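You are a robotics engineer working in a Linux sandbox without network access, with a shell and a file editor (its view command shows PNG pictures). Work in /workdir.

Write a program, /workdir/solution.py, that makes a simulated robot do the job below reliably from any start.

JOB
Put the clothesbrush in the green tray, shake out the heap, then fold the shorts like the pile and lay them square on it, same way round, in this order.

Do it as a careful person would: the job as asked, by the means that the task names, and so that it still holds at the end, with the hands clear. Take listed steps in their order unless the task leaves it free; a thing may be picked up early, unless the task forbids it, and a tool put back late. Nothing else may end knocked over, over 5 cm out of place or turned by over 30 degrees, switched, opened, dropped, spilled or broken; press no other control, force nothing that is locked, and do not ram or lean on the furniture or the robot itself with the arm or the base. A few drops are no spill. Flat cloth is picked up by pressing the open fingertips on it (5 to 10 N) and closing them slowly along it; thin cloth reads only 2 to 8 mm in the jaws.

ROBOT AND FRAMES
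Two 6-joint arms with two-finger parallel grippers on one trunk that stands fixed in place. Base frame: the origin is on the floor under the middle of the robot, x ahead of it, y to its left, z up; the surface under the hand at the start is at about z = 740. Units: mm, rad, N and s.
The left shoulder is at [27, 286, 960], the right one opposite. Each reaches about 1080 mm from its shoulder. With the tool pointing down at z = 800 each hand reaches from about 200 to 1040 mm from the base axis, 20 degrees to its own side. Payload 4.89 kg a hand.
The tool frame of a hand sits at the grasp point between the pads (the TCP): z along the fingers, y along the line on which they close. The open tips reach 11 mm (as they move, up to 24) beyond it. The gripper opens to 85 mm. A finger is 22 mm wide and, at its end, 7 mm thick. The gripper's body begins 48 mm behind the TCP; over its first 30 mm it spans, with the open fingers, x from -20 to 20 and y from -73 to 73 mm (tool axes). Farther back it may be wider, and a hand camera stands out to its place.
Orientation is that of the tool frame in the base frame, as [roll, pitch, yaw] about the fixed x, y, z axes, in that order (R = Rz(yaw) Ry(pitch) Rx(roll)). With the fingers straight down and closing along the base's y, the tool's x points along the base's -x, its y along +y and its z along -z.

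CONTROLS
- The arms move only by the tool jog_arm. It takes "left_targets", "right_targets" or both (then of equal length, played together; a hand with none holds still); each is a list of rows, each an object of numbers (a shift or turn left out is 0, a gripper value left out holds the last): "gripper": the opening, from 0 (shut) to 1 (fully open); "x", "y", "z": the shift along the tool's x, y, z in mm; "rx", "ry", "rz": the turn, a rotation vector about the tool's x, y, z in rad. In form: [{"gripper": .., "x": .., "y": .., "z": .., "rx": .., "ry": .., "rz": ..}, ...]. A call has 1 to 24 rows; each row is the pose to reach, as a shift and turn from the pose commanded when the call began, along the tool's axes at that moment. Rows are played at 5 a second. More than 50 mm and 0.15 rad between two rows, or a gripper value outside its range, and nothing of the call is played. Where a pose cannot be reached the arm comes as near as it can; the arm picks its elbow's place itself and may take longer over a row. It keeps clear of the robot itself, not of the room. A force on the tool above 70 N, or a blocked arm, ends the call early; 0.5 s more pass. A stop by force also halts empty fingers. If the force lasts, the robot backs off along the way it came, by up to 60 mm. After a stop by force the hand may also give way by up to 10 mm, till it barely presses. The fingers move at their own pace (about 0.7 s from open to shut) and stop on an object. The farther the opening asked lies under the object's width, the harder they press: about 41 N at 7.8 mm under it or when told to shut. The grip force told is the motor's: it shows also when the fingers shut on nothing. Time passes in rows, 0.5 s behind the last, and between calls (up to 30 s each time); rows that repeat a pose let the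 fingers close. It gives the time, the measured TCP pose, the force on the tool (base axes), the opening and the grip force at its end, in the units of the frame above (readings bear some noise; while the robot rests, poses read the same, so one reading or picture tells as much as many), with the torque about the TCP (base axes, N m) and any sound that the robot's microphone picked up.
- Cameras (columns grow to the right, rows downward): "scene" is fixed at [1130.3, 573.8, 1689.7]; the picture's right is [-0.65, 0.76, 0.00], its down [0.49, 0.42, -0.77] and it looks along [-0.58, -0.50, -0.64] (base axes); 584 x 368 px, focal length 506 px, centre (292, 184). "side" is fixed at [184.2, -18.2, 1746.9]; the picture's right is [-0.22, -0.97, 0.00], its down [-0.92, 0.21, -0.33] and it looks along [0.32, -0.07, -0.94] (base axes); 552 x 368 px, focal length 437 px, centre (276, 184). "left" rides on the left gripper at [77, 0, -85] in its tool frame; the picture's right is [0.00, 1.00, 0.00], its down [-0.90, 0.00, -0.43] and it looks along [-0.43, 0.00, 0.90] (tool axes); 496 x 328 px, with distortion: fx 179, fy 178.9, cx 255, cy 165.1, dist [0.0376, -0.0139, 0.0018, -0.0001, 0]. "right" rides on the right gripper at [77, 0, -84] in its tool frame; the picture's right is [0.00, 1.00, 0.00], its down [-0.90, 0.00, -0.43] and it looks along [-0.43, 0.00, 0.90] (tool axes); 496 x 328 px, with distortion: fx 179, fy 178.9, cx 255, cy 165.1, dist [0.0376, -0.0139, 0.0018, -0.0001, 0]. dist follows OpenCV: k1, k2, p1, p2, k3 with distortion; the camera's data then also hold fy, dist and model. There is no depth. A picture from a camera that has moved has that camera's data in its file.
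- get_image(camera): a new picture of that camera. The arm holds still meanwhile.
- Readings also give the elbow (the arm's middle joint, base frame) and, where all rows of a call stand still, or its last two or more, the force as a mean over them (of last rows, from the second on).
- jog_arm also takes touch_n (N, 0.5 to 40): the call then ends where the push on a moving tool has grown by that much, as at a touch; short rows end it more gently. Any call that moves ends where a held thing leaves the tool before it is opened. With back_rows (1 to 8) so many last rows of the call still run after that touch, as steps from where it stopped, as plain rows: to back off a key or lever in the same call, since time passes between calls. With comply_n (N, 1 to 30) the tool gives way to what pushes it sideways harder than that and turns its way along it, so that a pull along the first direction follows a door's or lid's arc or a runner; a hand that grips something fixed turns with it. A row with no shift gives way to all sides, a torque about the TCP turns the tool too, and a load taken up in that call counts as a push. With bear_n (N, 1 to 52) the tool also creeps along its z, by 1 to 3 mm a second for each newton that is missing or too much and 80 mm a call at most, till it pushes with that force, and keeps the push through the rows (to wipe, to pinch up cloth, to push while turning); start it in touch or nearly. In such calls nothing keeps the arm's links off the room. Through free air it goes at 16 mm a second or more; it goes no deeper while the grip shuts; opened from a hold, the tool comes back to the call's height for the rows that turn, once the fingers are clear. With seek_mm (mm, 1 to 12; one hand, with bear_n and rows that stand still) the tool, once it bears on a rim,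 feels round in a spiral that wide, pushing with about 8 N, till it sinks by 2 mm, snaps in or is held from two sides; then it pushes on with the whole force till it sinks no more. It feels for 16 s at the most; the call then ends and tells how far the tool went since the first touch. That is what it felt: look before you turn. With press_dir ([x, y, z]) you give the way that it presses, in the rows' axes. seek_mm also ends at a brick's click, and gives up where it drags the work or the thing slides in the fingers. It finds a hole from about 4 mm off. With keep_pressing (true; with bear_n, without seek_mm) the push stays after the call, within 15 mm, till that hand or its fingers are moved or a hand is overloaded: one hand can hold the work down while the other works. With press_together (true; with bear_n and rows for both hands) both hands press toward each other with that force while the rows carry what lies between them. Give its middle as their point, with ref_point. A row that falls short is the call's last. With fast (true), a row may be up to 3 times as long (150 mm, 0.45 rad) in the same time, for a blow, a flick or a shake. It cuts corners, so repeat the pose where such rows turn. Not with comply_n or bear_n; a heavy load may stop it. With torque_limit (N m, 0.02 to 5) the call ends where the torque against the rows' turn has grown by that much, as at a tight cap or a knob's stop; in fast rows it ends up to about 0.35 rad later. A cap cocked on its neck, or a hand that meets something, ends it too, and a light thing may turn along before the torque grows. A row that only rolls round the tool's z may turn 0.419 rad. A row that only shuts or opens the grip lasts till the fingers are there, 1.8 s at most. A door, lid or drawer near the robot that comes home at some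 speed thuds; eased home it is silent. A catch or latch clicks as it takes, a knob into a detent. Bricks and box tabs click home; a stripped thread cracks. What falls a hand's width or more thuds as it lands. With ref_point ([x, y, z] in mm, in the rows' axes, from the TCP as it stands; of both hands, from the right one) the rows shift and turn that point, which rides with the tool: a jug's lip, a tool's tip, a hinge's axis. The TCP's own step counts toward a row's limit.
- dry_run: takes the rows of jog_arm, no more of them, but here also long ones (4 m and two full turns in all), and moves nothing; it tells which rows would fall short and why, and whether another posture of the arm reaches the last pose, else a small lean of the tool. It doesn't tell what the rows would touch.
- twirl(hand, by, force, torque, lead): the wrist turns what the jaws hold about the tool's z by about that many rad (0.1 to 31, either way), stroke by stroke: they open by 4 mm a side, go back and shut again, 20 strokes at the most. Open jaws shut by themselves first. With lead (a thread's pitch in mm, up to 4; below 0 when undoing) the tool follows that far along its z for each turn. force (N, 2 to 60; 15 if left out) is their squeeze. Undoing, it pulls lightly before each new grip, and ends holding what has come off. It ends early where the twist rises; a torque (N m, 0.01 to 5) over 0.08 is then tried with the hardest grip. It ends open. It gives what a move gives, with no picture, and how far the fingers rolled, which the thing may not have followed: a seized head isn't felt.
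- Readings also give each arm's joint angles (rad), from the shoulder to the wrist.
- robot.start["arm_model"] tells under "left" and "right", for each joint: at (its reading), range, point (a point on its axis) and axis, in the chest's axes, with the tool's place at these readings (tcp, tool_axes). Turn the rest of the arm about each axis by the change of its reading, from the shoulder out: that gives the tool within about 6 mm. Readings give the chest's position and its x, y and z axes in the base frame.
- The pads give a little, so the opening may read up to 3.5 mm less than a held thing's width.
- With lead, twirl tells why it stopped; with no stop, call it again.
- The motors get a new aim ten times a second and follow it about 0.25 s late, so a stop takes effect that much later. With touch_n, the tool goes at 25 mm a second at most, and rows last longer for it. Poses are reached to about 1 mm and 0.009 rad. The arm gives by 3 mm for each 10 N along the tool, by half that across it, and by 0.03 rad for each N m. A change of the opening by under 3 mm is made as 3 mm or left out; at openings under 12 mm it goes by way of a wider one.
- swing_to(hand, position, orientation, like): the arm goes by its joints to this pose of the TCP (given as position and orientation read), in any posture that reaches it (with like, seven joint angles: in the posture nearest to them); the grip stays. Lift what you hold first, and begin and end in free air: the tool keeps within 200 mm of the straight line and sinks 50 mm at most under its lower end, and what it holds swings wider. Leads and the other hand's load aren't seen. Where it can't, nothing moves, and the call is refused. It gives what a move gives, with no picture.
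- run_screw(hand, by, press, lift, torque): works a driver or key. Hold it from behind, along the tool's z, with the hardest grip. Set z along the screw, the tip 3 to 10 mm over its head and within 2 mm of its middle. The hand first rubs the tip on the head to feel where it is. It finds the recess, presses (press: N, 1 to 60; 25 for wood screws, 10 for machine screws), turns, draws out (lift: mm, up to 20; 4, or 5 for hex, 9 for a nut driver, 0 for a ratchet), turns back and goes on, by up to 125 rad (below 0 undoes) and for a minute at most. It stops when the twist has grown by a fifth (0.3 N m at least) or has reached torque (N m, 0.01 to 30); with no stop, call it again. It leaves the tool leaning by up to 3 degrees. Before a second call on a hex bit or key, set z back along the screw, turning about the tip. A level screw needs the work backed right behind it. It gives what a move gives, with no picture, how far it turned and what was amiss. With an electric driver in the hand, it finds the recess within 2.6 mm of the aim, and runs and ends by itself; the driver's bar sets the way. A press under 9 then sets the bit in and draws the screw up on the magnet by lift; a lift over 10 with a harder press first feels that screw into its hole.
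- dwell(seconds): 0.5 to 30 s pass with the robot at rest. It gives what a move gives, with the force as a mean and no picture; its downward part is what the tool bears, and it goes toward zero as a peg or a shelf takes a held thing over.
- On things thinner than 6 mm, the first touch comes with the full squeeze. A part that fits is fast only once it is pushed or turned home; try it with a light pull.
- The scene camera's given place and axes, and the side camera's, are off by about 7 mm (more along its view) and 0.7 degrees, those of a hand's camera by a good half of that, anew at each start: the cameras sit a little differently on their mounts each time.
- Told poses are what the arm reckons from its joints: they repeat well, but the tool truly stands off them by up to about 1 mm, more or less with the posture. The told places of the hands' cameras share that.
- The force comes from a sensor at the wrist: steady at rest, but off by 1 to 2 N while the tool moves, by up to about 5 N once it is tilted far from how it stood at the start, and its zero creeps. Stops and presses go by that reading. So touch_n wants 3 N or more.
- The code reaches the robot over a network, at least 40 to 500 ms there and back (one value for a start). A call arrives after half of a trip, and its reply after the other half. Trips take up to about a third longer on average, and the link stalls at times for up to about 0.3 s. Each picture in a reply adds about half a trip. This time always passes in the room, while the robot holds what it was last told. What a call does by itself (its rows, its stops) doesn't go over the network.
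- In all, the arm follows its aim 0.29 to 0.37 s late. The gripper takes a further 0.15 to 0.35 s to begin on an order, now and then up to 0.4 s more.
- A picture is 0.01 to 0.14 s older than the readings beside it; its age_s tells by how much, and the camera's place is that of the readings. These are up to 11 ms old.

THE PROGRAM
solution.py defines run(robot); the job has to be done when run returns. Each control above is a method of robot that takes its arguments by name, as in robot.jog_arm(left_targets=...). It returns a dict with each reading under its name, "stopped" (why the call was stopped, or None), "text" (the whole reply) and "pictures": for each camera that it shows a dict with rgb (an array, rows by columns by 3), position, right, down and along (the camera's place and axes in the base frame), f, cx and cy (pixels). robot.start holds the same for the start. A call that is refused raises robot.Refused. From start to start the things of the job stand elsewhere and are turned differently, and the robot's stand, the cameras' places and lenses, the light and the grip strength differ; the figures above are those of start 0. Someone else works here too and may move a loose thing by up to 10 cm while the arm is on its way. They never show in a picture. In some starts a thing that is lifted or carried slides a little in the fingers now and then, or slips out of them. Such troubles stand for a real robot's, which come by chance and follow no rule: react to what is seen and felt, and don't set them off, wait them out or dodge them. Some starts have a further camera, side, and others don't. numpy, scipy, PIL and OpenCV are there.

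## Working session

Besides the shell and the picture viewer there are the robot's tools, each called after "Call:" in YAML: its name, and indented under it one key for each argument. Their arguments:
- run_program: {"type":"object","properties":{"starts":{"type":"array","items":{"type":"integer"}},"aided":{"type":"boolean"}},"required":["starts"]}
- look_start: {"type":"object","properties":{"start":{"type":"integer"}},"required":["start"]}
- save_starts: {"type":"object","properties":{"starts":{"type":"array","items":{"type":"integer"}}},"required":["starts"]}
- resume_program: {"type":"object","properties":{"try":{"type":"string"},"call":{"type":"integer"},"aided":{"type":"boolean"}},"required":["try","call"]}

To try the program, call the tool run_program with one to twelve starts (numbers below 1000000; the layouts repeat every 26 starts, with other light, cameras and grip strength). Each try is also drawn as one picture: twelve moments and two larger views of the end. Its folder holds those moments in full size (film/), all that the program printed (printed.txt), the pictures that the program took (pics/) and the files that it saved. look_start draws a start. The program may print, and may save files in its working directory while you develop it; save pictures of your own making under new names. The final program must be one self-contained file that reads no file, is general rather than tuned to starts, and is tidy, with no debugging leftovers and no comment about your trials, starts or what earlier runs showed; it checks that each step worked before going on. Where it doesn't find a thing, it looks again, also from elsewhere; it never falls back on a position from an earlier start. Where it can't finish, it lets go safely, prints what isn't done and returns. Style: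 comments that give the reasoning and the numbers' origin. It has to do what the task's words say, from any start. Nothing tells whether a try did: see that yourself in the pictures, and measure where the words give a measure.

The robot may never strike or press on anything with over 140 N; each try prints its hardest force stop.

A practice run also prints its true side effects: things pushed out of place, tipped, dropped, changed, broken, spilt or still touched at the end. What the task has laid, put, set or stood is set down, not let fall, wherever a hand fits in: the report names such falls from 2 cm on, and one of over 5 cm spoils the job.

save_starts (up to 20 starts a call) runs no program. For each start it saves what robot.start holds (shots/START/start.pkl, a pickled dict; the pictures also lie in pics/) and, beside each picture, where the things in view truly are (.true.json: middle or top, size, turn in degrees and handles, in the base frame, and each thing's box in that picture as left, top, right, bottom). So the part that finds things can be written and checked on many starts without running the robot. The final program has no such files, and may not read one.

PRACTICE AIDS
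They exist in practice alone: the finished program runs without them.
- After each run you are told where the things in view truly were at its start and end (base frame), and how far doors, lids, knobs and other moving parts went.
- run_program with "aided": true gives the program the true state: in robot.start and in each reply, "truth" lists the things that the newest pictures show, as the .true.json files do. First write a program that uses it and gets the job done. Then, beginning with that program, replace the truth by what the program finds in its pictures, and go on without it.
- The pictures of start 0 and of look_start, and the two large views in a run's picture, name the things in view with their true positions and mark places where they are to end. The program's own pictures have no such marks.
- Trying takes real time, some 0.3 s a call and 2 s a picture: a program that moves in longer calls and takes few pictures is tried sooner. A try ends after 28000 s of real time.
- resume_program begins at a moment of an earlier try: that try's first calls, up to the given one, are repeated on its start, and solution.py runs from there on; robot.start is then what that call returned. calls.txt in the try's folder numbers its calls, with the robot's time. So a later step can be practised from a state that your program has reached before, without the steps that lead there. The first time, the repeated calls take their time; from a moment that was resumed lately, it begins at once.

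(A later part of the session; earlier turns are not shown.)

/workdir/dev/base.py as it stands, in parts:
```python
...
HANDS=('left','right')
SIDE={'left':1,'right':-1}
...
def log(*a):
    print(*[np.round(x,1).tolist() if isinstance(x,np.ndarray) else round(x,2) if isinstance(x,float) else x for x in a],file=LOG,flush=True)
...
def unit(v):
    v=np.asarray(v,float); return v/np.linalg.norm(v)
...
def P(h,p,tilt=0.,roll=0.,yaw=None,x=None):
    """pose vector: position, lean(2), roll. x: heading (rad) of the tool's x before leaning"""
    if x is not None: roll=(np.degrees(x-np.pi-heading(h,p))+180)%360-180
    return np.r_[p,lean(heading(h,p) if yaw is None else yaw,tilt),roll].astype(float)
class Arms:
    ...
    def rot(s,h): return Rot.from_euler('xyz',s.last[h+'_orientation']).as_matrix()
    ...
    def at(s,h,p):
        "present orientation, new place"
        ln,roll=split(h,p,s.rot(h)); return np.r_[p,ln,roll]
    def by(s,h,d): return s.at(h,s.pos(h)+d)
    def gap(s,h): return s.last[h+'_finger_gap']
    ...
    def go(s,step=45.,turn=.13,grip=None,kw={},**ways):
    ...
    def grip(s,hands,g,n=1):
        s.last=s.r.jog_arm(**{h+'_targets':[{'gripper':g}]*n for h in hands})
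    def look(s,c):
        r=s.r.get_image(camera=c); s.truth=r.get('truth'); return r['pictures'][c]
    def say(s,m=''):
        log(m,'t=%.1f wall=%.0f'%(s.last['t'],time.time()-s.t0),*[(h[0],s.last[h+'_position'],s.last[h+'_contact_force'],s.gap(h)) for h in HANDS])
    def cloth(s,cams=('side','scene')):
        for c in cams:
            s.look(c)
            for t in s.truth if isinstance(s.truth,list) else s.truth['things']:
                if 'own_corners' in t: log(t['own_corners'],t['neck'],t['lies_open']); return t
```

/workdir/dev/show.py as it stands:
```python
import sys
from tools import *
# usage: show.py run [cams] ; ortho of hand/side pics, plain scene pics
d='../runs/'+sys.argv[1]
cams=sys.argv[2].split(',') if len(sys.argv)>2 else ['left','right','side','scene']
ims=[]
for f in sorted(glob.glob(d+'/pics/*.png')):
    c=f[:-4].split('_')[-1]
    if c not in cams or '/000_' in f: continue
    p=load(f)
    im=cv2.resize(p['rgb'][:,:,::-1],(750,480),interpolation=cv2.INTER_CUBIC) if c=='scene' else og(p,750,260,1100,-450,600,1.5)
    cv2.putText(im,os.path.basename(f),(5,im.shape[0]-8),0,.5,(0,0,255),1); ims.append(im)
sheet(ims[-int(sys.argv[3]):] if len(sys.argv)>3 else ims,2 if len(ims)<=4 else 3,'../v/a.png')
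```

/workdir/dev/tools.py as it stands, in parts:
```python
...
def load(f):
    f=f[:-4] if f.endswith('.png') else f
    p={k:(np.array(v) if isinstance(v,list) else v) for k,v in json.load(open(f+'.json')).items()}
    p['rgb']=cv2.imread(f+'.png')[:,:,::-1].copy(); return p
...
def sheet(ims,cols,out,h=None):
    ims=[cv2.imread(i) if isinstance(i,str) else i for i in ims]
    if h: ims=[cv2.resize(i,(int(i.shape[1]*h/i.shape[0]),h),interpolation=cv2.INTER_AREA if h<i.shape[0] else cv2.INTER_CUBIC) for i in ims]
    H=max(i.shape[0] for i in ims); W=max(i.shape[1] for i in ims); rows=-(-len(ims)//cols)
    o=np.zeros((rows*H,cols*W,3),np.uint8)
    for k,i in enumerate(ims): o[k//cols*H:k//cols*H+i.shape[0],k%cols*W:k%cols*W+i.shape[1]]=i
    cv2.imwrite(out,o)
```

Call:
resume_program:
  try: "runs/005_start0"
  call: 56
  aided: true

```text
start 0: the program ran to its end; ended at 168 s after 18 calls; force stops 0; side effects: none; picture: runs/006_start0/film.png
truly, at the start (base frame, mm): clothesbrush middle [715.0, -83.0, 757.0], turned 73.0 degrees; brush tray top [411.0, -414.0, 744.0], turned 93.0 degrees; blue work shorts middle [562.0, 197.0, 773.0], its own corners (two of the hem, then the upper outer ends) [[514.0, 176.0, 742.0], [627.0, 167.0, 741.0], [616.0, 162.0, 769.0], [571.0, 134.0, 742.0]], the middle of its top edge [655.0, 209.0, 788.0], 21% lying open; folded blue shorts middle [481.0, -135.0, 773.0], turned 90.0 degrees; folded blue shorts middle [490.0, -133.0, 757.0], turned 88.0 degrees; plywood board middle [478.0, -140.0, 744.0], turned 89.0 degrees; green tray middle [411.0, -414.0, 751.0], turned 93.0 degrees
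truly, at the end (base frame, mm): brush tray top [411.0, -414.0, 744.0], turned 93.0 degrees; blue work shorts middle [586.0, 70.0, 757.0], its own corners (two of the hem, then the upper outer ends) [[788.0, 276.0, 746.0], [823.0, -210.0, 741.0], [371.0, -108.0, 800.0], [361.0, 248.0, 764.0]], the middle of its top edge [363.0, 65.0, 747.0], 86% lying open; green tray middle [411.0, -414.0, 751.0], turned 93.0 degrees
```

```bash
cd /workdir/dev; cat ../runs/006_start0/log.txt; python3 show.py 006_start0 left,scene
```

```text
[[387.0, 396.0, 763.0], [318.0, -245.0, 789.0], [772.0, -79.0, 778.0], [738.0, 269.0, 754.0]] [755.0, 83.0, 742.0] 0.73
stopped: stopped in row 2 (left hand): the force on the tool changed by as much as was asked; the commanded pose now lies on the row's line, as far along as the tool got
stopped: stopped in row 1 (right hand): the force on the tool changed by as much as was asked; the commanded pose now lies on the row's line, as far along as the tool got
touch t=131.6 wall=34 ('l', [725.6, 244.7, 762.4], [-0.3, 0.1, 1.4], 59.2) ('r', [755.6, -59.3, 795.9], [0.2, -0.3, 1.8], 59.2)
pinched t=141.7 wall=94 ('l', [726.2, 244.8, 767.0], [-1.1, -0.7, 7.6], 8.3) ('r', [756.2, -59.8, 799.1], [2.6, 0.1, 6.3], 6.1)
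152.83
up t=145.7 wall=112 ('l', [652.9, 234.9, 1346.1], [0.8, -1.7, -1.4], 7.7) ('r', [650.1, -95.8, 1346.9], [1.1, -2.8, -1.3], 4.0)
[[597.0, 292.0, 871.0], [578.0, -150.0, 881.0], [663.0, -116.0, 1337.0], [676.0, 247.0, 1342.0]] [721.0, 63.0, 1312.0] 0.12
[[617.0, 285.0, 867.0], [684.0, -211.0, 883.0], [661.0, -117.0, 1340.0], [673.0, 249.0, 1348.0]] [715.0, 62.0, 1315.0] 0.15
laid t=157.7 wall=156 ('l', [379.9, 240.2, 801.8], [0.5, -3.5, -0.2], 8.0) ('r', [382.3, -98.9, 808.7], [8.2, 3.7, 14.9], 4.0)
[[788.0, 277.0, 747.0], [823.0, -210.0, 741.0], [385.0, -118.0, 791.0], [395.0, 251.0, 803.0]] [382.0, 65.0, 796.0] 0.84
[[788.0, 276.0, 746.0], [823.0, -210.0, 741.0], [371.0, -108.0, 800.0], [361.0, 248.0, 764.0]] [363.0, 65.0, 747.0] 0.86
```

View /workdir/v/a.png

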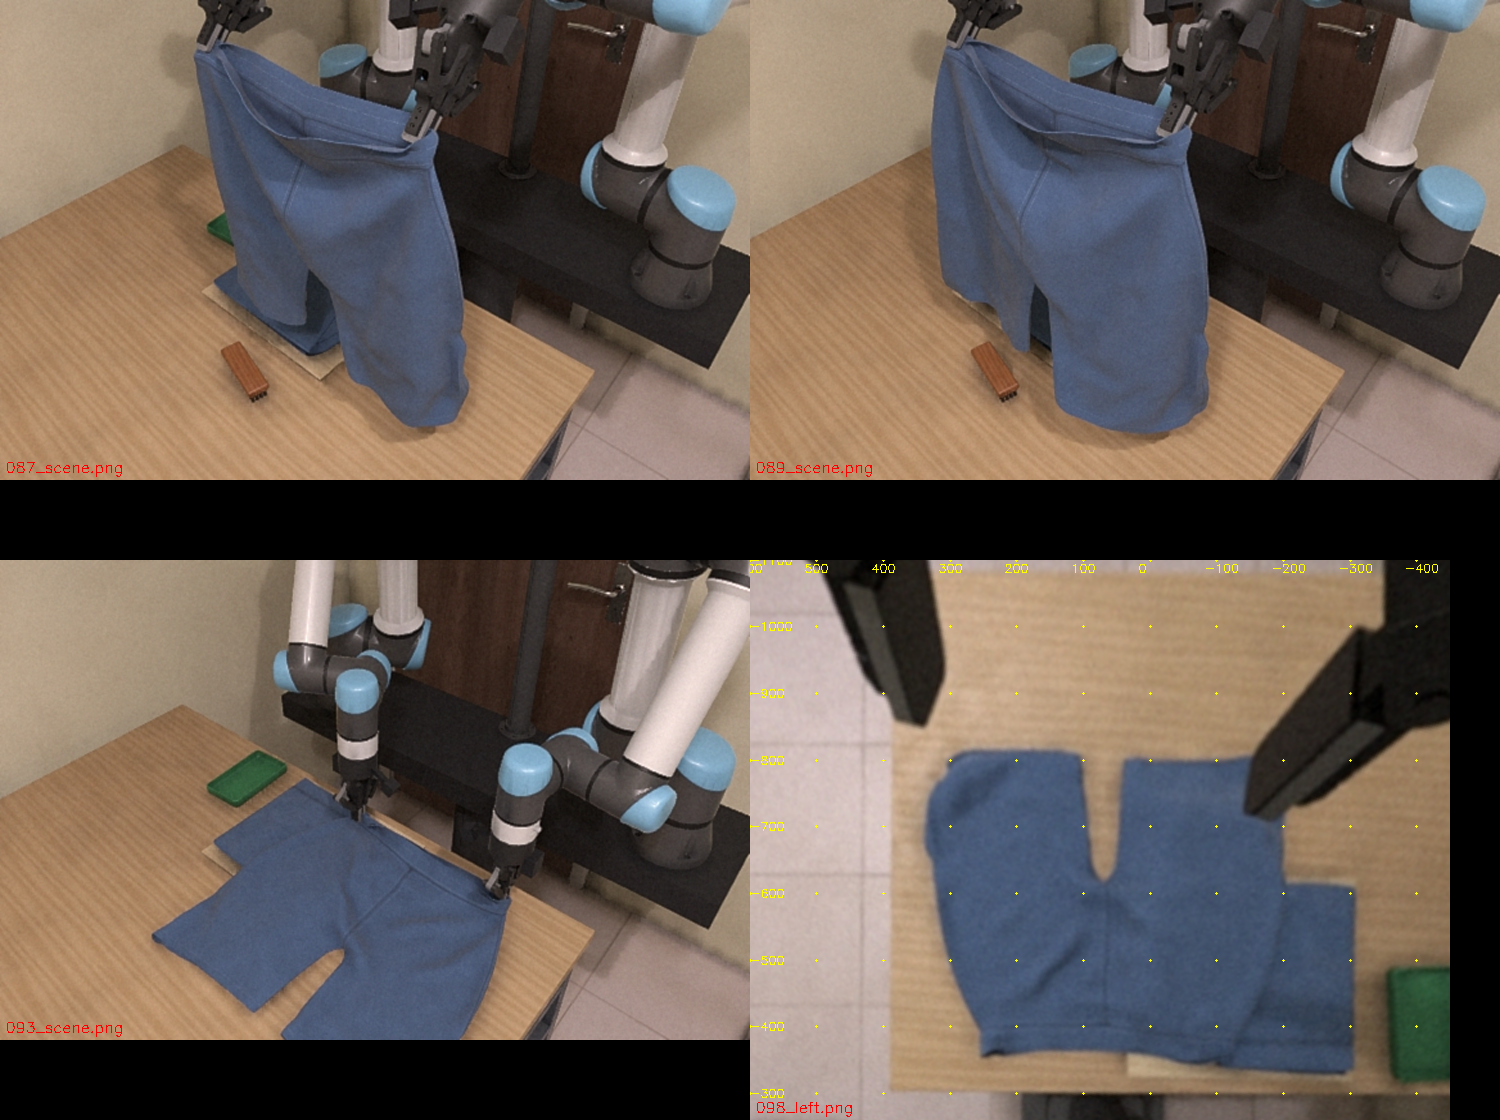

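Call:
save_starts:
  starts: [37,63,89,115,141]

```text
shots/37: start.pkl, pics/000_scene.true.json, pics/000_right.true.json, pics/000_left.true.json, pics/000_side.true.json
shots/63: start.pkl, pics/000_scene.true.json, pics/000_right.true.json, pics/000_left.true.json, pics/000_side.true.json
shots/89: start.pkl, pics/000_scene.true.json, pics/000_right.true.json, pics/000_left.true.json, pics/000_side.true.json
shots/115: start.pkl, pics/000_scene.true.json, pics/000_right.true.json, pics/000_left.true.json, pics/000_side.true.json
shots/141: start.pkl, pics/000_scene.true.json, pics/000_right.true.json, pics/000_left.true.json, pics/000_side.true.json
```

```bash
cd /workdir
cat > dev/key.py <<'E'
import sys,pickle
print('VARIANT={'+','.join('%r:%d'%(tuple(pickle.load(open(f'/workdir/shots/{s}/start.pkl','rb'))['pictures']['left']['position'].tolist()+pickle.load(open(f'/workdir/shots/{s}/start.pkl','rb'))['pictures']['scene']['position'].tolist()),k) for k,s in enumerate(sys.argv[1:]))+'}')
print("def variant(robot): return VARIANT.get(tuple(robot.start['pictures']['left']['position'].tolist()+robot.start['pictures']['scene']['position'].tolist()),-1)")
E
cat > dev/vis.py <<'E'
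def project(pic,pts):
    d=np.asarray(pts,float)-pic['position']; a=np.maximum(d@pic['along'],1e-3); u=d@pic['right']/a; v=d@pic['down']/a
    if 'dist' in pic:
        k1,k2,p1,p2,k3=pic['dist']; r=np.minimum(u*u+v*v,3.2); g=1+k1*r+k2*r*r+k3*r**3
        u,v=u*g+2*p1*u*v+p2*(r+2*u*u), v*g+p1*(r+2*v*v)+2*p2*u*v
    return np.stack([u*pic['f']+pic['cx'],v*pic.get('fy',pic['f'])+pic['cy']],-1)
def sample(pic,img,pts):
    uv=project(pic,pts).astype('f4').reshape(1,-1,2)
    return cv2.remap(img,uv[...,0],uv[...,1],cv2.INTER_LINEAR)[0]
E
cat > dev/e5.py <<'E'
def run(robot):
    A=Arms(robot); v=variant(robot); log('variant',v)
    a=np.array([.975,.221,0]); l=np.array([.221,-.975,0]); o=np.array([328,436,742.])+275*a
    A.go(left=P('left',[660,230,1000],-20,x=np.pi,yaw=0),right=P('right',[600,-100,1000]))
    pic=A.look('left'); L=np.arange(230,380.); c=sample(pic,pic['rgb'],o+L[:,None]*l).astype(float)
    edge=L[np.argmax(c[:,2]<c[:,0])]; log('edge',edge)
    along,inset,op,force,tilt=[(1,22,.85,7,0),(1,22,.85,20,0),(0,20,.7,7,0),(0,20,.7,7,15),(0,15,1,12,8),(0,5,.6,7,8)][v]
    g=o+(edge-inset)*l; xd=-l if along else -a
    def pose(z): return P('left',g+[0,0,z],tilt,x=np.arctan2(xd[1],xd[0]),yaw=np.arctan2(-l[1],-l[0])+np.pi)
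    if along: pass
    A.go(left=[pose(120),pose(40)],grip={'left':op})
    A.go(left=pose(0),kw=dict(touch_n=4)); A.say('touch')
    A.last=A.r.jog_arm(left_targets=[{'gripper':float(g)} for g in np.linspace(op,0,5)],bear_n=force); A.say('pinched')
    A.go(right=P('right',g+[-20,-190,90],60,yaw=1.45,roll=170))
    A.look('right')
    A.go(left=A.by('left',[0,0,150])+np.r_[-60*l,0,0,0]); A.say('up'); A.cloth(['side']); A.look('right')
    A.go(left=A.at('left',g+[0,0,28])); A.grip(['left'],op); A.go(left=A.by('left',[0,0,120]))
    A.cloth(['side']); A.look('right')
E
(cat dev/base.py dev/vis.py; python3 dev/key.py 11 37 63 89 115 141; cat dev/e5.py) > solution.py; grep VARIANT= solution.py
```

```text
VARIANT={(492.7, 237.9, 1162.0, 1233.8, -234.0, 1470.0):0,(510.8, 342.4, 1130.6, 1006.0, -296.6, 1653.3):1,(625.0, 308.4, 1068.2, 1086.3, -408.9, 1545.8):2,(469.0, 264.4, 1155.7, 823.8, 667.1, 1370.6):3,(564.7, 262.2, 1063.0, 1110.1, -525.5, 1440.2):4,(635.5, 316.3, 1065.3, 1161.4, -503.9, 1399.4):5}
```

```bash
cd /workdir; python3 -c "
import json,glob,pickle
for s in (11,37,63,89,115,141):
    T={}
    for f in glob.glob(f'shots/{s}/pics/*.true.json'):
        for t in json.load(open(f))['things']: T[t['name']]=t
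    print(s,list(pickle.load(open(f'shots/{s}/start.pkl','rb'))['pictures']),T['plywood board']['centre'],T['plywood board']['yaw'],T['blue work shorts']['own_corners'],T['blue work shorts']['neck'],T['green tray']['centre'])
"
```

```text
11 ['scene', 'right', 'left', 'side'] [542.0, -108.0, 744.0] 94.0 [[866.0, 230.0, 742.0], [864.0, 240.0, 748.0], [371.0, 246.0, 751.0], [372.0, 242.0, 745.0]] [328.0, 436.0, 741.0] [517.0, -404.0, 751.0]
37 ['scene', 'right', 'left', 'side'] [542.0, -108.0, 744.0] 94.0 [[866.0, 230.0, 742.0], [864.0, 240.0, 748.0], [371.0, 246.0, 751.0], [372.0, 242.0, 745.0]] [328.0, 436.0, 741.0] [517.0, -404.0, 751.0]
63 ['scene', 'right', 'left', 'side'] [542.0, -108.0, 744.0] 94.0 [[866.0, 230.0, 742.0], [864.0, 240.0, 748.0], [371.0, 246.0, 751.0], [372.0, 242.0, 745.0]] [328.0, 436.0, 741.0] [517.0, -404.0, 751.0]
89 ['scene', 'right', 'left', 'side'] [542.0, -108.0, 744.0] 94.0 [[866.0, 230.0, 742.0], [864.0, 240.0, 748.0], [371.0, 246.0, 751.0], [372.0, 242.0, 745.0]] [328.0, 436.0, 741.0] [517.0, -404.0, 751.0]
115 ['scene', 'right', 'left', 'side'] [542.0, -108.0, 744.0] 94.0 [[866.0, 230.0, 742.0], [864.0, 240.0, 748.0], [371.0, 246.0, 751.0], [372.0, 242.0, 745.0]] [328.0, 436.0, 741.0] [517.0, -404.0, 751.0]
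141 ['scene', 'right', 'left', 'side'] [542.0, -108.0, 744.0] 94.0 [[866.0, 230.0, 742.0], [864.0, 240.0, 748.0], [371.0, 246.0, 751.0], [372.0, 242.0, 745.0]] [328.0, 436.0, 741.0] [517.0, -404.0, 751.0]
```

```bash
cd /workdir; sed -i 's/yaw=np.arctan2(-l\[1\],-l\[0\])+np.pi/yaw=np.arctan2(-l[1],-l[0])/; s/pose(120),pose(40)/pose(120),pose(45)/' dev/e5.py; (cat dev/base.py dev/vis.py; python3 dev/key.py 11 37 63 89 115 141; cat dev/e5.py) > solution.py
```

```text
(no output)
```

Call:
run_program:
  starts: [11,37,63,89,115,141]
  aided: true

```text
start 11: the program ran to its end; ended at 28 s after 16 calls; force stops 0; side effects: none; picture: runs/008_start11/film.png
truly, at the start (base frame, mm): clothesbrush middle [780.0, -10.0, 757.0], turned 115.0 degrees; brush tray top [517.0, -404.0, 744.0], turned 76.0 degrees; blue work shorts middle [594.0, 352.0, 743.0], its own corners (two of the hem, then the upper outer ends) [[866.0, 230.0, 742.0], [864.0, 240.0, 748.0], [371.0, 246.0, 751.0], [372.0, 242.0, 745.0]], the middle of its top edge [328.0, 436.0, 741.0], 50% lying open; folded blue shorts middle [545.0, -103.0, 773.0], turned 95.0 degrees; folded blue shorts middle [552.0, -104.0, 757.0], turned 92.0 degrees; green tray middle [517.0, -404.0, 751.0], turned 76.0 degrees; plywood board middle [542.0, -108.0, 744.0], turned 94.0 degrees
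truly, at the end (base frame, mm): clothesbrush middle [780.0, -10.0, 757.0], turned 115.0 degrees; brush tray top [517.0, -404.0, 744.0], turned 76.0 degrees; blue work shorts middle [596.0, 346.0, 751.0], its own corners (two of the hem, then the upper outer ends) [[663.0, 202.0, 742.0], [664.0, 209.0, 747.0], [454.0, 216.0, 751.0], [457.0, 213.0, 744.0]], the middle of its top edge [359.0, 386.0, 742.0], 34% lying open; folded blue shorts middle [545.0, -103.0, 773.0], turned 95.0 degrees; plywood board middle [542.0, -108.0, 744.0], turned 94.0 degrees; folded blue shorts middle [552.0, -104.0, 757.0], turned 92.0 degrees

start 37: the program ran to its end; ended at 31 s after 16 calls; force stops 0; side effects: none; picture: runs/008_start37/film.png
truly, at the start (base frame, mm): clothesbrush middle [780.0, -10.0, 757.0], turned 115.0 degrees; brush tray top [517.0, -404.0, 744.0], turned 76.0 degrees; blue work shorts middle [594.0, 352.0, 743.0], its own corners (two of the hem, then the upper outer ends) [[866.0, 230.0, 742.0], [864.0, 240.0, 748.0], [371.0, 246.0, 751.0], [372.0, 242.0, 745.0]], the middle of its top edge [328.0, 436.0, 741.0], 50% lying open; folded blue shorts middle [545.0, -103.0, 773.0], turned 95.0 degrees; folded blue shorts middle [552.0, -104.0, 757.0], turned 92.0 degrees; plywood board middle [542.0, -108.0, 744.0], turned 94.0 degrees; green tray middle [517.0, -404.0, 751.0], turned 76.0 degrees
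truly, at the end (base frame, mm): clothesbrush middle [780.0, -10.0, 757.0], turned 115.0 degrees; brush tray top [517.0, -404.0, 744.0], turned 76.0 degrees; blue work shorts middle [596.0, 346.0, 750.0], its own corners (two of the hem, then the upper outer ends) [[701.0, 203.0, 742.0], [690.0, 209.0, 745.0], [448.0, 215.0, 751.0], [450.0, 211.0, 744.0]], the middle of its top edge [354.0, 386.0, 742.0], 36% lying open; folded blue shorts middle [545.0, -103.0, 773.0], turned 95.0 degrees; plywood board middle [542.0, -108.0, 744.0], turned 94.0 degrees; folded blue shorts middle [552.0, -104.0, 757.0], turned 92.0 degrees

start 63: the program ran to its end; ended at 26 s after 16 calls; force stops 0; side effects: none; picture: runs/008_start63/film.png
truly, at the start (base frame, mm): clothesbrush middle [780.0, -10.0, 757.0], turned 115.0 degrees; brush tray top [517.0, -404.0, 744.0], turned 76.0 degrees; blue work shorts middle [594.0, 352.0, 743.0], its own corners (two of the hem, then the upper outer ends) [[866.0, 230.0, 742.0], [864.0, 240.0, 748.0], [371.0, 246.0, 751.0], [372.0, 242.0, 745.0]], the middle of its top edge [328.0, 436.0, 741.0], 50% lying open; folded blue shorts middle [545.0, -103.0, 773.0], turned 95.0 degrees; folded blue shorts middle [552.0, -104.0, 757.0], turned 92.0 degrees; plywood board middle [542.0, -108.0, 744.0], turned 94.0 degrees; green tray middle [517.0, -404.0, 751.0], turned 76.0 degrees
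truly, at the end (base frame, mm): clothesbrush middle [780.0, -10.0, 757.0], turned 115.0 degrees; brush tray top [517.0, -404.0, 744.0], turned 76.0 degrees; blue work shorts middle [594.0, 346.0, 746.0], its own corners (two of the hem, then the upper outer ends) [[869.0, 226.0, 742.0], [713.0, 225.0, 746.0], [427.0, 240.0, 748.0], [375.0, 239.0, 745.0]], the middle of its top edge [342.0, 419.0, 761.0], 49% lying open; folded blue shorts middle [545.0, -103.0, 773.0], turned 95.0 degrees; plywood board middle [542.0, -108.0, 744.0], turned 94.0 degrees; folded blue shorts middle [552.0, -104.0, 757.0], turned 92.0 degrees; blue job board middle [513.0, -155.0, 485.0], turned 90.0 degrees

start 89: the program ran to its end; ended at 24 s after 16 calls; force stops 0; side effects: none; picture: runs/008_start89/film.png
truly, at the start (base frame, mm): clothesbrush middle [780.0, -10.0, 757.0], turned 115.0 degrees; brush tray top [517.0, -404.0, 744.0], turned 76.0 degrees; blue work shorts middle [594.0, 352.0, 743.0], its own corners (two of the hem, then the upper outer ends) [[866.0, 230.0, 742.0], [864.0, 240.0, 748.0], [371.0, 246.0, 751.0], [372.0, 242.0, 745.0]], the middle of its top edge [328.0, 436.0, 741.0], 50% lying open; folded blue shorts middle [545.0, -103.0, 773.0], turned 95.0 degrees; folded blue shorts middle [552.0, -104.0, 757.0], turned 92.0 degrees; plywood board middle [542.0, -108.0, 744.0], turned 94.0 degrees; green tray middle [517.0, -404.0, 751.0], turned 76.0 degrees
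truly, at the end (base frame, mm): clothesbrush middle [780.0, -10.0, 757.0], turned 115.0 degrees; brush tray top [517.0, -404.0, 744.0], turned 76.0 degrees; blue work shorts middle [591.0, 352.0, 745.0], its own corners (two of the hem, then the upper outer ends) [[862.0, 228.0, 742.0], [724.0, 234.0, 746.0], [408.0, 237.0, 748.0], [372.0, 241.0, 745.0]], the middle of its top edge [335.0, 421.0, 763.0], 49% lying open; folded blue shorts middle [545.0, -103.0, 773.0], turned 95.0 degrees; plywood board middle [542.0, -108.0, 744.0], turned 94.0 degrees; folded blue shorts middle [552.0, -104.0, 757.0], turned 92.0 degrees

start 115: the program ran to its end; ended at 28 s after 16 calls; force stops 0; side effects: none; picture: runs/008_start115/film.png
truly, at the start (base frame, mm): clothesbrush middle [780.0, -10.0, 757.0], turned 115.0 degrees; brush tray top [517.0, -404.0, 744.0], turned 76.0 degrees; blue work shorts middle [594.0, 352.0, 743.0], its own corners (two of the hem, then the upper outer ends) [[866.0, 230.0, 742.0], [864.0, 240.0, 748.0], [371.0, 246.0, 751.0], [372.0, 242.0, 745.0]], the middle of its top edge [328.0, 436.0, 741.0], 50% lying open; folded blue shorts middle [545.0, -103.0, 773.0], turned 95.0 degrees; folded blue shorts middle [552.0, -104.0, 757.0], turned 92.0 degrees; plywood board middle [542.0, -108.0, 744.0], turned 94.0 degrees; green tray middle [517.0, -404.0, 751.0], turned 76.0 degrees
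truly, at the end (base frame, mm): clothesbrush middle [780.0, -10.0, 757.0], turned 115.0 degrees; brush tray top [517.0, -404.0, 744.0], turned 76.0 degrees; blue work shorts middle [592.0, 351.0, 745.0], its own corners (two of the hem, then the upper outer ends) [[862.0, 228.0, 742.0], [724.0, 237.0, 746.0], [404.0, 234.0, 748.0], [373.0, 241.0, 745.0]], the middle of its top edge [336.0, 420.0, 764.0], 49% lying open; folded blue shorts middle [545.0, -103.0, 773.0], turned 95.0 degrees; plywood board middle [542.0, -108.0, 744.0], turned 94.0 degrees; folded blue shorts middle [552.0, -104.0, 757.0], turned 92.0 degrees

start 141: the program ran to its end; ended at 29 s after 16 calls; force stops 0; side effects: none; picture: runs/008_start141/film.png
truly, at the start (base frame, mm): clothesbrush middle [780.0, -10.0, 757.0], turned 115.0 degrees; brush tray top [517.0, -404.0, 744.0], turned 76.0 degrees; blue work shorts middle [594.0, 352.0, 743.0], its own corners (two of the hem, then the upper outer ends) [[866.0, 230.0, 742.0], [864.0, 240.0, 748.0], [371.0, 246.0, 751.0], [372.0, 242.0, 745.0]], the middle of its top edge [328.0, 436.0, 741.0], 50% lying open; green tray middle [517.0, -404.0, 751.0], turned 76.0 degrees; folded blue shorts middle [545.0, -103.0, 773.0], turned 95.0 degrees; folded blue shorts middle [552.0, -104.0, 757.0], turned 92.0 degrees; plywood board middle [542.0, -108.0, 744.0], turned 94.0 degrees
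truly, at the end (base frame, mm): clothesbrush middle [780.0, -10.0, 757.0], turned 115.0 degrees; brush tray top [517.0, -404.0, 744.0], turned 76.0 degrees; blue work shorts middle [592.0, 352.0, 744.0], its own corners (two of the hem, then the upper outer ends) [[866.0, 229.0, 742.0], [756.0, 233.0, 746.0], [390.0, 238.0, 750.0], [373.0, 241.0, 745.0]], the middle of its top edge [332.0, 429.0, 751.0], 49% lying open; folded blue shorts middle [545.0, -103.0, 773.0], turned 95.0 degrees; plywood board middle [542.0, -108.0, 744.0], turned 94.0 degrees; folded blue shorts middle [552.0, -104.0, 757.0], turned 92.0 degrees
```

```bash
cd /workdir/dev; for s in 11 37 63 89 115 141; do grep -v stopped ../runs/007_start$s/log.txt | sed "s/('r'.*//"; done; python3 -c "
from tools import *
R=[sorted(glob.glob(f'../runs/007_start{s}/pics/*right.png'))[1:] for s in (11,37,63,89,115,141)]
sheet([cv2.imread(r[k])[:250,90:410] for k in range(3) for r in R],6,'../v/a.png')
"
```

```text
grep: ../runs/007_start11/log.txt: No such file or directory
grep: ../runs/007_start37/log.txt: No such file or directory
grep: ../runs/007_start63/log.txt: No such file or directory
grep: ../runs/007_start89/log.txt: No such file or directory
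grep: ../runs/007_start115/log.txt: No such file or directory
grep: ../runs/007_start141/log.txt: No such file or directory
Traceback (most recent call last):
  File "<string>", line 4, in <module>
    sheet([cv2.imread(r[k])[:250,90:410] for k in range(3) for r in R],6,'../v/a.png')
                      ~^^^
IndexError: list index out of range
```

View /workdir/v/a.png

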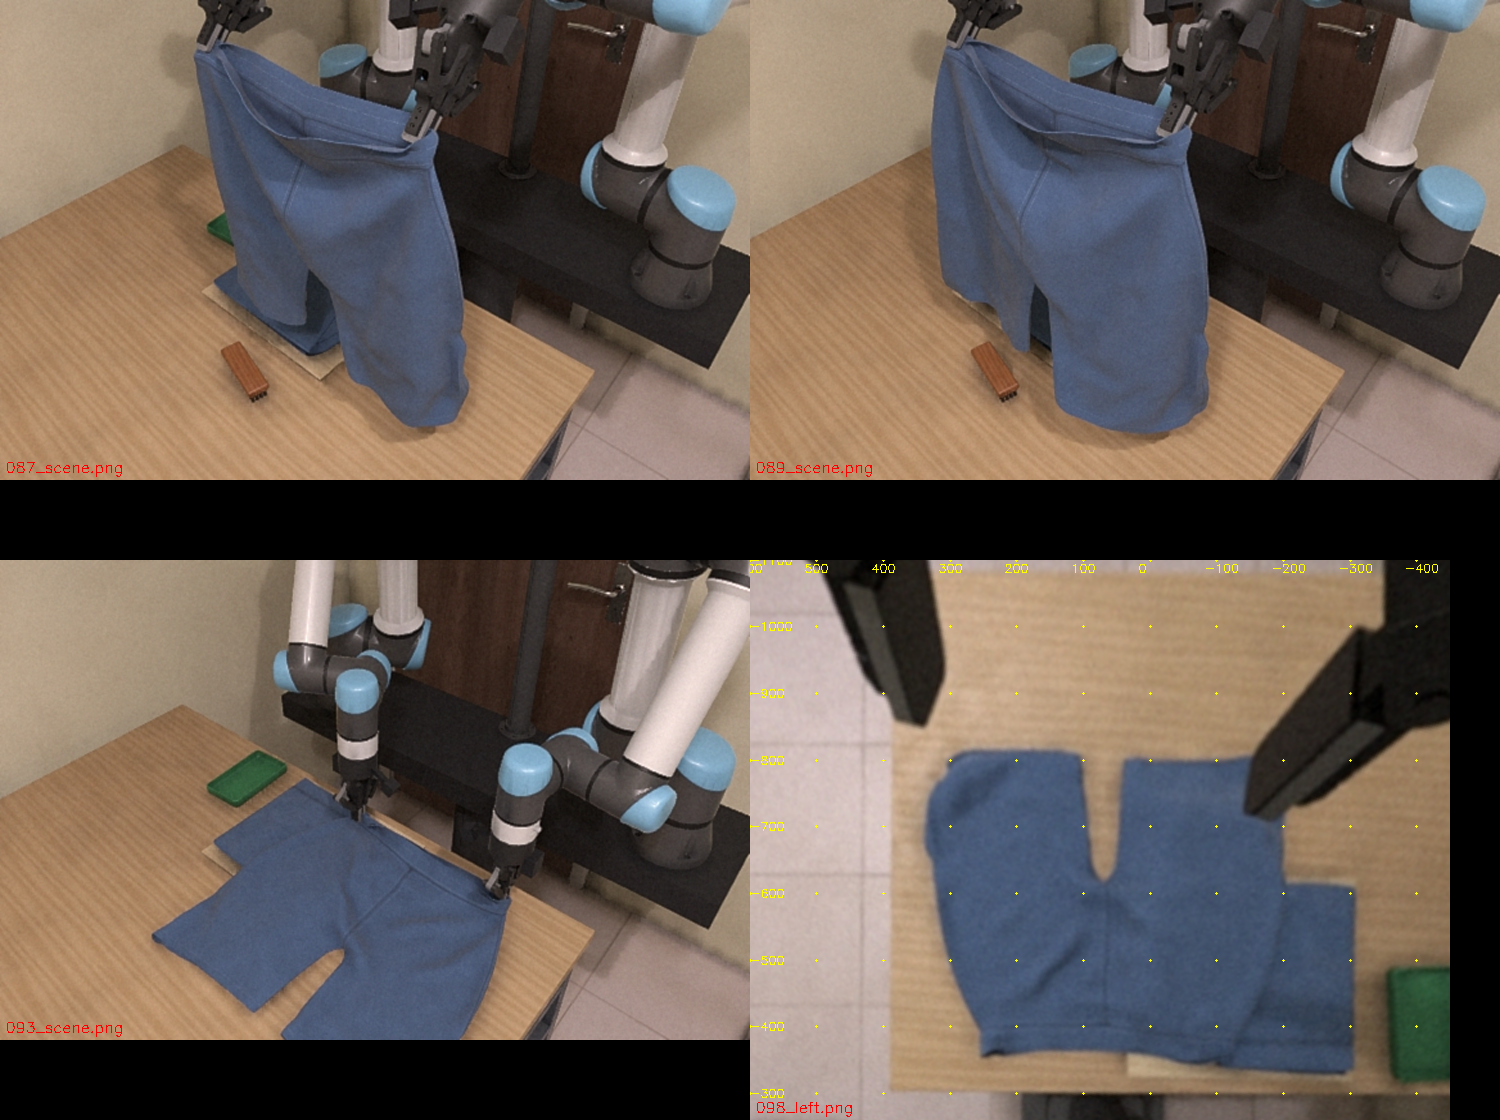

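```bash
cd /workdir/dev; for s in 11 37 63 89 115 141; do grep -v stopped ../runs/008_start$s/log.txt | sed "s/('r'.*//" | head -5| tr '\n' ' '; echo; done; python3 -c "
from tools import *
R=[sorted(glob.glob(f'../runs/008_start{s}/pics/*right.png'))[1:] for s in (11,37,63,89,115,141)]
sheet([cv2.imread(r[k])[:250,90:410] for k in range(3) for r in R],6,'../v/a.png')
"
```

```text
variant 0 edge 291.0 touch t=7.3 wall=12 ('l', [656.0, 234.1, 760.3], [-0.6, -0.3, 2.4], 72.4)  pinched t=12.5 wall=72 ('l', [656.0, 233.9, 768.9], [-1.4, 0.6, 9.1], 7.6)  up t=20.9 wall=153 ('l', [642.1, 292.7, 915.1], [0.0, -0.2, -2.2], 7.6)  
variant 1 edge 289.0 touch t=8.0 wall=14 ('l', [656.0, 237.1, 760.0], [-1.3, 0.1, 2.3], 72.5)  pinched t=13.8 wall=70 ('l', [657.3, 236.5, 767.7], [0.0, -0.3, 18.6], 8.0)  up t=23.0 wall=137 ('l', [643.3, 296.4, 908.5], [0.1, 0.3, -1.9], 7.6)  
variant 2 edge 280.0 touch t=6.1 wall=11 ('l', [652.9, 243.3, 763.5], [-0.9, -0.3, 2.5], 59.6)  pinched t=9.5 wall=45 ('l', [653.8, 244.8, 767.8], [-0.5, 3.4, 7.0], 12.0)  up t=18.4 wall=128 ('l', [640.0, 303.0, 913.3], [-0.4, 0.3, -1.6], 11.6)  
variant 3 edge 290.0 touch t=5.5 wall=7 ('l', [655.4, 233.9, 767.2], [-0.4, 1.2, 2.0], 59.2)  pinched t=9.6 wall=34 ('l', [656.0, 234.2, 769.2], [0.4, -0.6, 7.9], 11.1)  up t=18.2 wall=114 ('l', [642.2, 292.4, 915.4], [-0.2, 0.6, -1.5], 10.7)  
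variant 4 edge 286.0 touch t=6.5 wall=9 ('l', [656.5, 232.6, 757.6], [0.5, 0.0, 1.2], 85.1)  pinched t=10.0 wall=34 ('l', [657.8, 230.7, 768.1], [0.0, -3.4, 13.8], 8.1)  up t=19.5 wall=113 ('l', [644.8, 290.9, 912.3], [0.7, 0.0, -1.4], 3.0)  
variant 5 edge 289.0 touch t=7.3 wall=10 ('l', [659.3, 219.7, 764.5], [-0.1, 0.1, 2.2], 51.3)  pinched t=10.8 wall=37 ('l', [659.3, 219.4, 766.3], [1.1, -1.5, 4.8], 1.2)  up t=20.7 wall=103 ('l', [645.1, 278.3, 913.3], [0.4, -0.3, 0.0], 0.9)  
```

View /workdir/v/a.png

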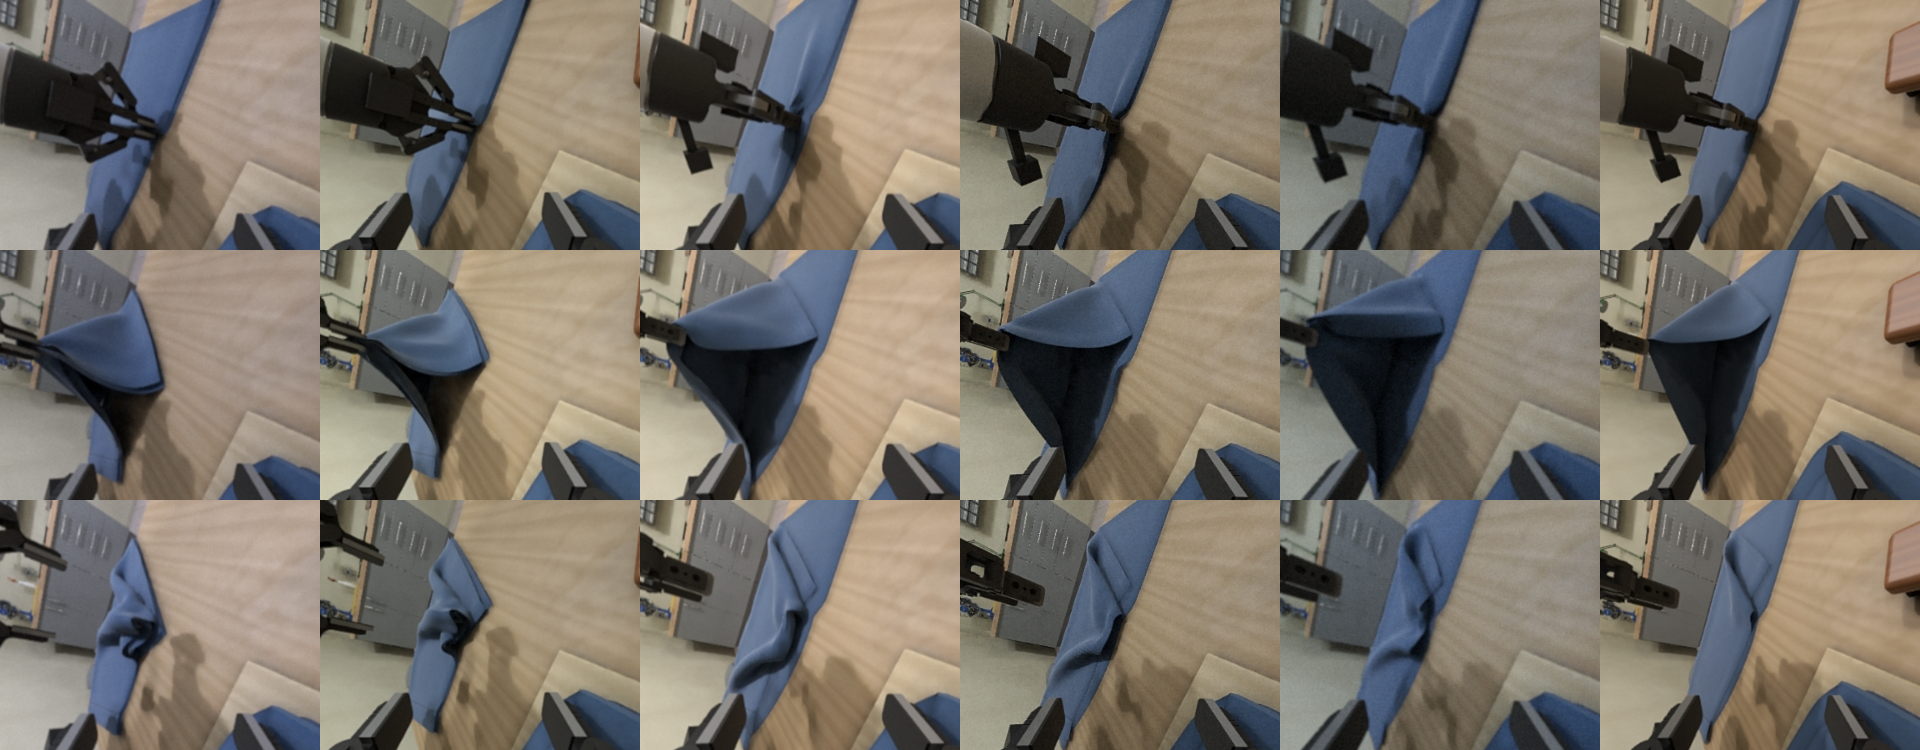

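```bash
cd /workdir
cat > dev/e6.py <<'E'
def things(A):
    T={}
    for c in ('side','scene'):
        A.look(c)
        for t in A.truth if isinstance(A.truth,list) else A.truth['things']:
            if t['name'] not in T or t.get('centre',[0,0,0])[2]>T[t['name']].get('centre',[0,0,0])[2]: T[t['name']]=t
    return T
def ang(v): return np.arctan2(v[1],v[0])
def flip(h,p,x):
    q=P(h,p,x=x); return x if abs(q[5])<=90 else x+np.pi
def pinch(A,h,op,force=7):
    A.go(**{h:A.by(h,[0,0,-45])},kw=dict(touch_n=4))
    A.last=A.r.jog_arm(**{h+'_targets':[{'gripper':float(g)} for g in np.linspace(op,0,4)]},bear_n=force); A.say('pinched')
def seq(L): return {h:[l[h] for l in L] for h in HANDS}
def run(robot):
    A=Arms(robot); T=things(A); Z=np.array([0,0,1.])
    b=np.array(T['clothesbrush']['centre']); x=flip('right',b,np.radians(T['clothesbrush']['yaw']))
    A.go(right=[P('right',b+120*Z,x=x),P('right',b+12*Z,x=x)]); A.grip(['right'],.3); A.say('brush')
    t=np.array(T['green tray']['centre']); x=flip('right',t,np.radians(T['green tray']['yaw']+90))
    A.go(right=[A.by('right',120*Z),P('right',t+130*Z,x=x),P('right',t+32*Z,x=x)])
    A.go(right=A.by('right',-20*Z),kw=dict(touch_n=4)); A.grip(['right'],.7); A.go(right=A.by('right',150*Z))
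    c=T['blue work shorts']; C=np.array(c['own_corners']); w=C[2]; l=unit((w-c['neck'])*[1,1,0]); a=np.array([-l[1],l[0],0])
    g=w*[1,1,0]-12*l+14*a+775*Z; d=unit(a-l)
    # top corner: left hand
    x=flip('left',g,ang(d)+np.pi/2)
    A.go(left=[P('left',g+100*Z,x=x),P('left',g,x=x)],grip={'left':.6}); pinch(A,'left',.6)
    A.go(left=P('left',g+150*Z-200*l+30*a,20,x=x+np.pi/4,yaw=ang(l)))
    C=np.array(A.cloth(['side'])['own_corners']); w=C[3]; g=w*[1,1,0]-12*l+14*a+775*Z
    x=flip('right',g,ang(d)+np.pi/2)
    A.go(right=[P('right',g+100*Z,x=x),P('right',g,x=x)],grip={'right':.6}); pinch(A,'right',.6)
    B=T['plywood board']; by=np.radians(B['yaw']); V=np.array([np.cos(by),np.sin(by),0]); U=np.array([V[1],-V[0],0])
    O=np.array(B['centre'])*[1,1,0]+190*V-190*U
    x0={h:ang(A.rot(h)[:,0]) for h in HANDS}
    def both(u,z,tilt,w=172,tw=0,v=0):
        return {h:P(h,O+u*U+(v+SIDE[h]*w)*V+z*Z,tilt,x=ang(U)+np.pi+SIDE[h]*np.radians(-45+tw)*-1,yaw=ang(U)-SIDE[h]*.3) for h in HANDS}
    log('x0',x0, both(0,0,0))
    A.go(**seq([both(100,950,10,150),both(200,1330,45)]))
    F=dict(step=140,turn=.4,kw=dict(fast=True))
    def shake(): A.go(**F,**seq([both(200+e,1330+d,45) for e,d in ((100,30),(100,30),(-30,-20),(-30,-20),(100,30),(100,30),(-30,-20),(-30,-20),(0,0))]))
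    def lay(w=172,tw=0,drag=30,zig=0,fast=False):
        A.go(**both(475+drag,1245,55,w,tw))
        A.go(**(F if fast else {}),**seq([both(475+drag,1215,55,w,tw),both(350+drag/2,1090,45,w,tw,zig),both(230,970,30,w,tw,-zig),both(110,870,15,(w+172)/2,tw/2,zig/2),both(0,820,0)]))
    def fling():
        A.go(**both(100,1300,40))
        A.go(**F,**seq([both(220,1280,45),both(350,1240,50),both(430,1160,50),both(360,1040,40),both(250,940,30),both(130,860,15),both(0,820,0)]))
    for name,f in [('plain',lay),('slack',lambda:lay(w=125)),('tw+',lambda:lay(tw=40)),('tw-',lambda:lay(tw=-40)),('fling',fling),('zig',lambda:lay(zig=70)),('fast',lambda:lay(fast=True)),('fling',fling)]:
        shake(); f(); t=A.cloth(['side'])
        if t:
            C=np.array(t['own_corners'])-O; log('RESULT',name,np.sort(C[:2]@V),C[:2]@U,t['lies_open'],A.gap('left'),A.gap('right'),A.last['t'],time.time()-A.t0)
        A.go(**seq([both(150,1000,20),both(250,1330,45)]))
E
cat dev/base.py dev/vis.py dev/e6.py > solution.py
```

```text
(no output)
```

Call:
run_program:
  starts: [4,9,11,24]
  aided: true

```text
start 4: the program ran to its end; ended at 159 s after 59 calls; force stops 1, the hardest at 79 N; side effects: work shorts is still touched; picture: runs/009_start4/film.png
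truly, at the start (base frame, mm): clothesbrush middle [763.0, -146.0, 757.0], turned 81.0 degrees; brush tray top [510.0, -471.0, 744.0], turned 77.0 degrees; blue work shorts middle [600.0, 239.0, 742.0], its own corners (two of the hem, then the upper outer ends) [[805.0, 23.0, 742.0], [808.0, 33.0, 748.0], [354.0, 226.0, 751.0], [353.0, 222.0, 744.0]], the middle of its top edge [386.0, 391.0, 691.0], 50% lying open; folded blue shorts middle [549.0, -209.0, 773.0], turned 91.0 degrees; green tray middle [510.0, -471.0, 751.0], turned 77.0 degrees; folded blue shorts middle [556.0, -207.0, 757.0], turned 89.0 degrees; plywood board middle [545.0, -215.0, 744.0], turned 90.0 degrees
truly, at the end (base frame, mm): clothesbrush middle [512.0, -472.0, 761.0], turned -13.0 degrees; brush tray top [510.0, -471.0, 744.0], turned 77.0 degrees; blue work shorts middle [635.0, -41.0, 1109.0], its own corners (two of the hem, then the upper outer ends) [[655.0, -126.0, 931.0], [589.0, 203.0, 847.0], [624.0, 150.0, 1321.0], [586.0, -166.0, 1332.0]], the middle of its top edge [581.0, -23.0, 1242.0], 14% lying open

start 9: the program ran to its end; ended at 156 s after 58 calls; force stops 0; side effects: work shorts is still touched; picture: runs/009_start9/film.png
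truly, at the start (base frame, mm): clothesbrush middle [863.0, 7.0, 757.0], turned 87.0 degrees; brush tray top [633.0, -327.0, 744.0], turned 115.0 degrees; blue work shorts middle [697.0, 399.0, 740.0], its own corners (two of the hem, then the upper outer ends) [[892.0, 174.0, 742.0], [897.0, 188.0, 748.0], [450.0, 397.0, 752.0], [449.0, 393.0, 745.0]], the middle of its top edge [490.0, 537.0, 666.0], 49% lying open; green tray middle [633.0, -327.0, 751.0], turned 115.0 degrees; folded blue shorts middle [647.0, -42.0, 773.0], turned 91.0 degrees; folded blue shorts middle [655.0, -40.0, 757.0], turned 89.0 degrees; plywood board middle [643.0, -48.0, 744.0], turned 90.0 degrees
truly, at the end (base frame, mm): clothesbrush middle [633.0, -328.0, 761.0], turned 25.0 degrees; brush tray top [633.0, -327.0, 744.0], turned 115.0 degrees; blue work shorts middle [722.0, 313.0, 995.0], its own corners (two of the hem, then the upper outer ends) [[778.0, 303.0, 748.0], [672.0, 373.0, 862.0], [708.0, 313.0, 1325.0], [674.0, 357.0, 960.0]], the middle of its top edge [699.0, 338.0, 1143.0], 8% lying open

start 11: the program ran to its end; ended at 147 s after 59 calls; force stops 1, the hardest at 73 N; side effects: work shorts is still touched; picture: runs/009_start11/film.png
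truly, at the start (base frame, mm): clothesbrush middle [780.0, -10.0, 757.0], turned 115.0 degrees; brush tray top [517.0, -404.0, 744.0], turned 76.0 degrees; blue work shorts middle [594.0, 352.0, 743.0], its own corners (two of the hem, then the upper outer ends) [[866.0, 230.0, 742.0], [864.0, 240.0, 748.0], [371.0, 246.0, 751.0], [372.0, 242.0, 745.0]], the middle of its top edge [328.0, 436.0, 741.0], 50% lying open; folded blue shorts middle [545.0, -103.0, 773.0], turned 95.0 degrees; folded blue shorts middle [552.0, -104.0, 757.0], turned 92.0 degrees; green tray middle [517.0, -404.0, 751.0], turned 76.0 degrees; plywood board middle [542.0, -108.0, 744.0], turned 94.0 degrees
truly, at the end (base frame, mm): clothesbrush middle [516.0, -404.0, 761.0], turned 166.0 degrees; brush tray top [517.0, -404.0, 744.0], turned 76.0 degrees; blue work shorts middle [631.0, 262.0, 1074.0], its own corners (two of the hem, then the upper outer ends) [[676.0, 317.0, 847.0], [674.0, 346.0, 868.0], [583.0, 257.0, 1327.0], [597.0, 255.0, 1314.0]], the middle of its top edge [520.0, 268.0, 1160.0], 7% lying open

start 24: the program ran to its end; ended at 161 s after 58 calls; force stops 0; side effects: work shorts is still touched; picture: runs/009_start24/film.png
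truly, at the start (base frame, mm): clothesbrush middle [698.0, -114.0, 757.0], turned 90.0 degrees; brush tray top [422.0, -475.0, 744.0], turned 98.0 degrees; blue work shorts middle [544.0, 242.0, 741.0], its own corners (two of the hem, then the upper outer ends) [[745.0, 23.0, 742.0], [749.0, 34.0, 748.0], [298.0, 233.0, 751.0], [296.0, 228.0, 745.0]], the middle of its top edge [332.0, 390.0, 682.0], 50% lying open; folded blue shorts middle [490.0, -198.0, 773.0], turned 94.0 degrees; folded blue shorts middle [497.0, -198.0, 757.0], turned 91.0 degrees; plywood board middle [486.0, -204.0, 744.0], turned 93.0 degrees; green tray middle [422.0, -475.0, 751.0], turned 98.0 degrees
truly, at the end (base frame, mm): clothesbrush middle [368.0, -481.0, 773.0], turned 8.0 degrees; brush tray top [420.0, -476.0, 744.0], turned 98.0 degrees; blue work shorts middle [579.0, -22.0, 1093.0], its own corners (two of the hem, then the upper outer ends) [[581.0, -135.0, 866.0], [626.0, 227.0, 861.0], [537.0, 155.0, 1324.0], [565.0, -179.0, 1319.0]], the middle of its top edge [544.0, -35.0, 1312.0], 14% lying open
```

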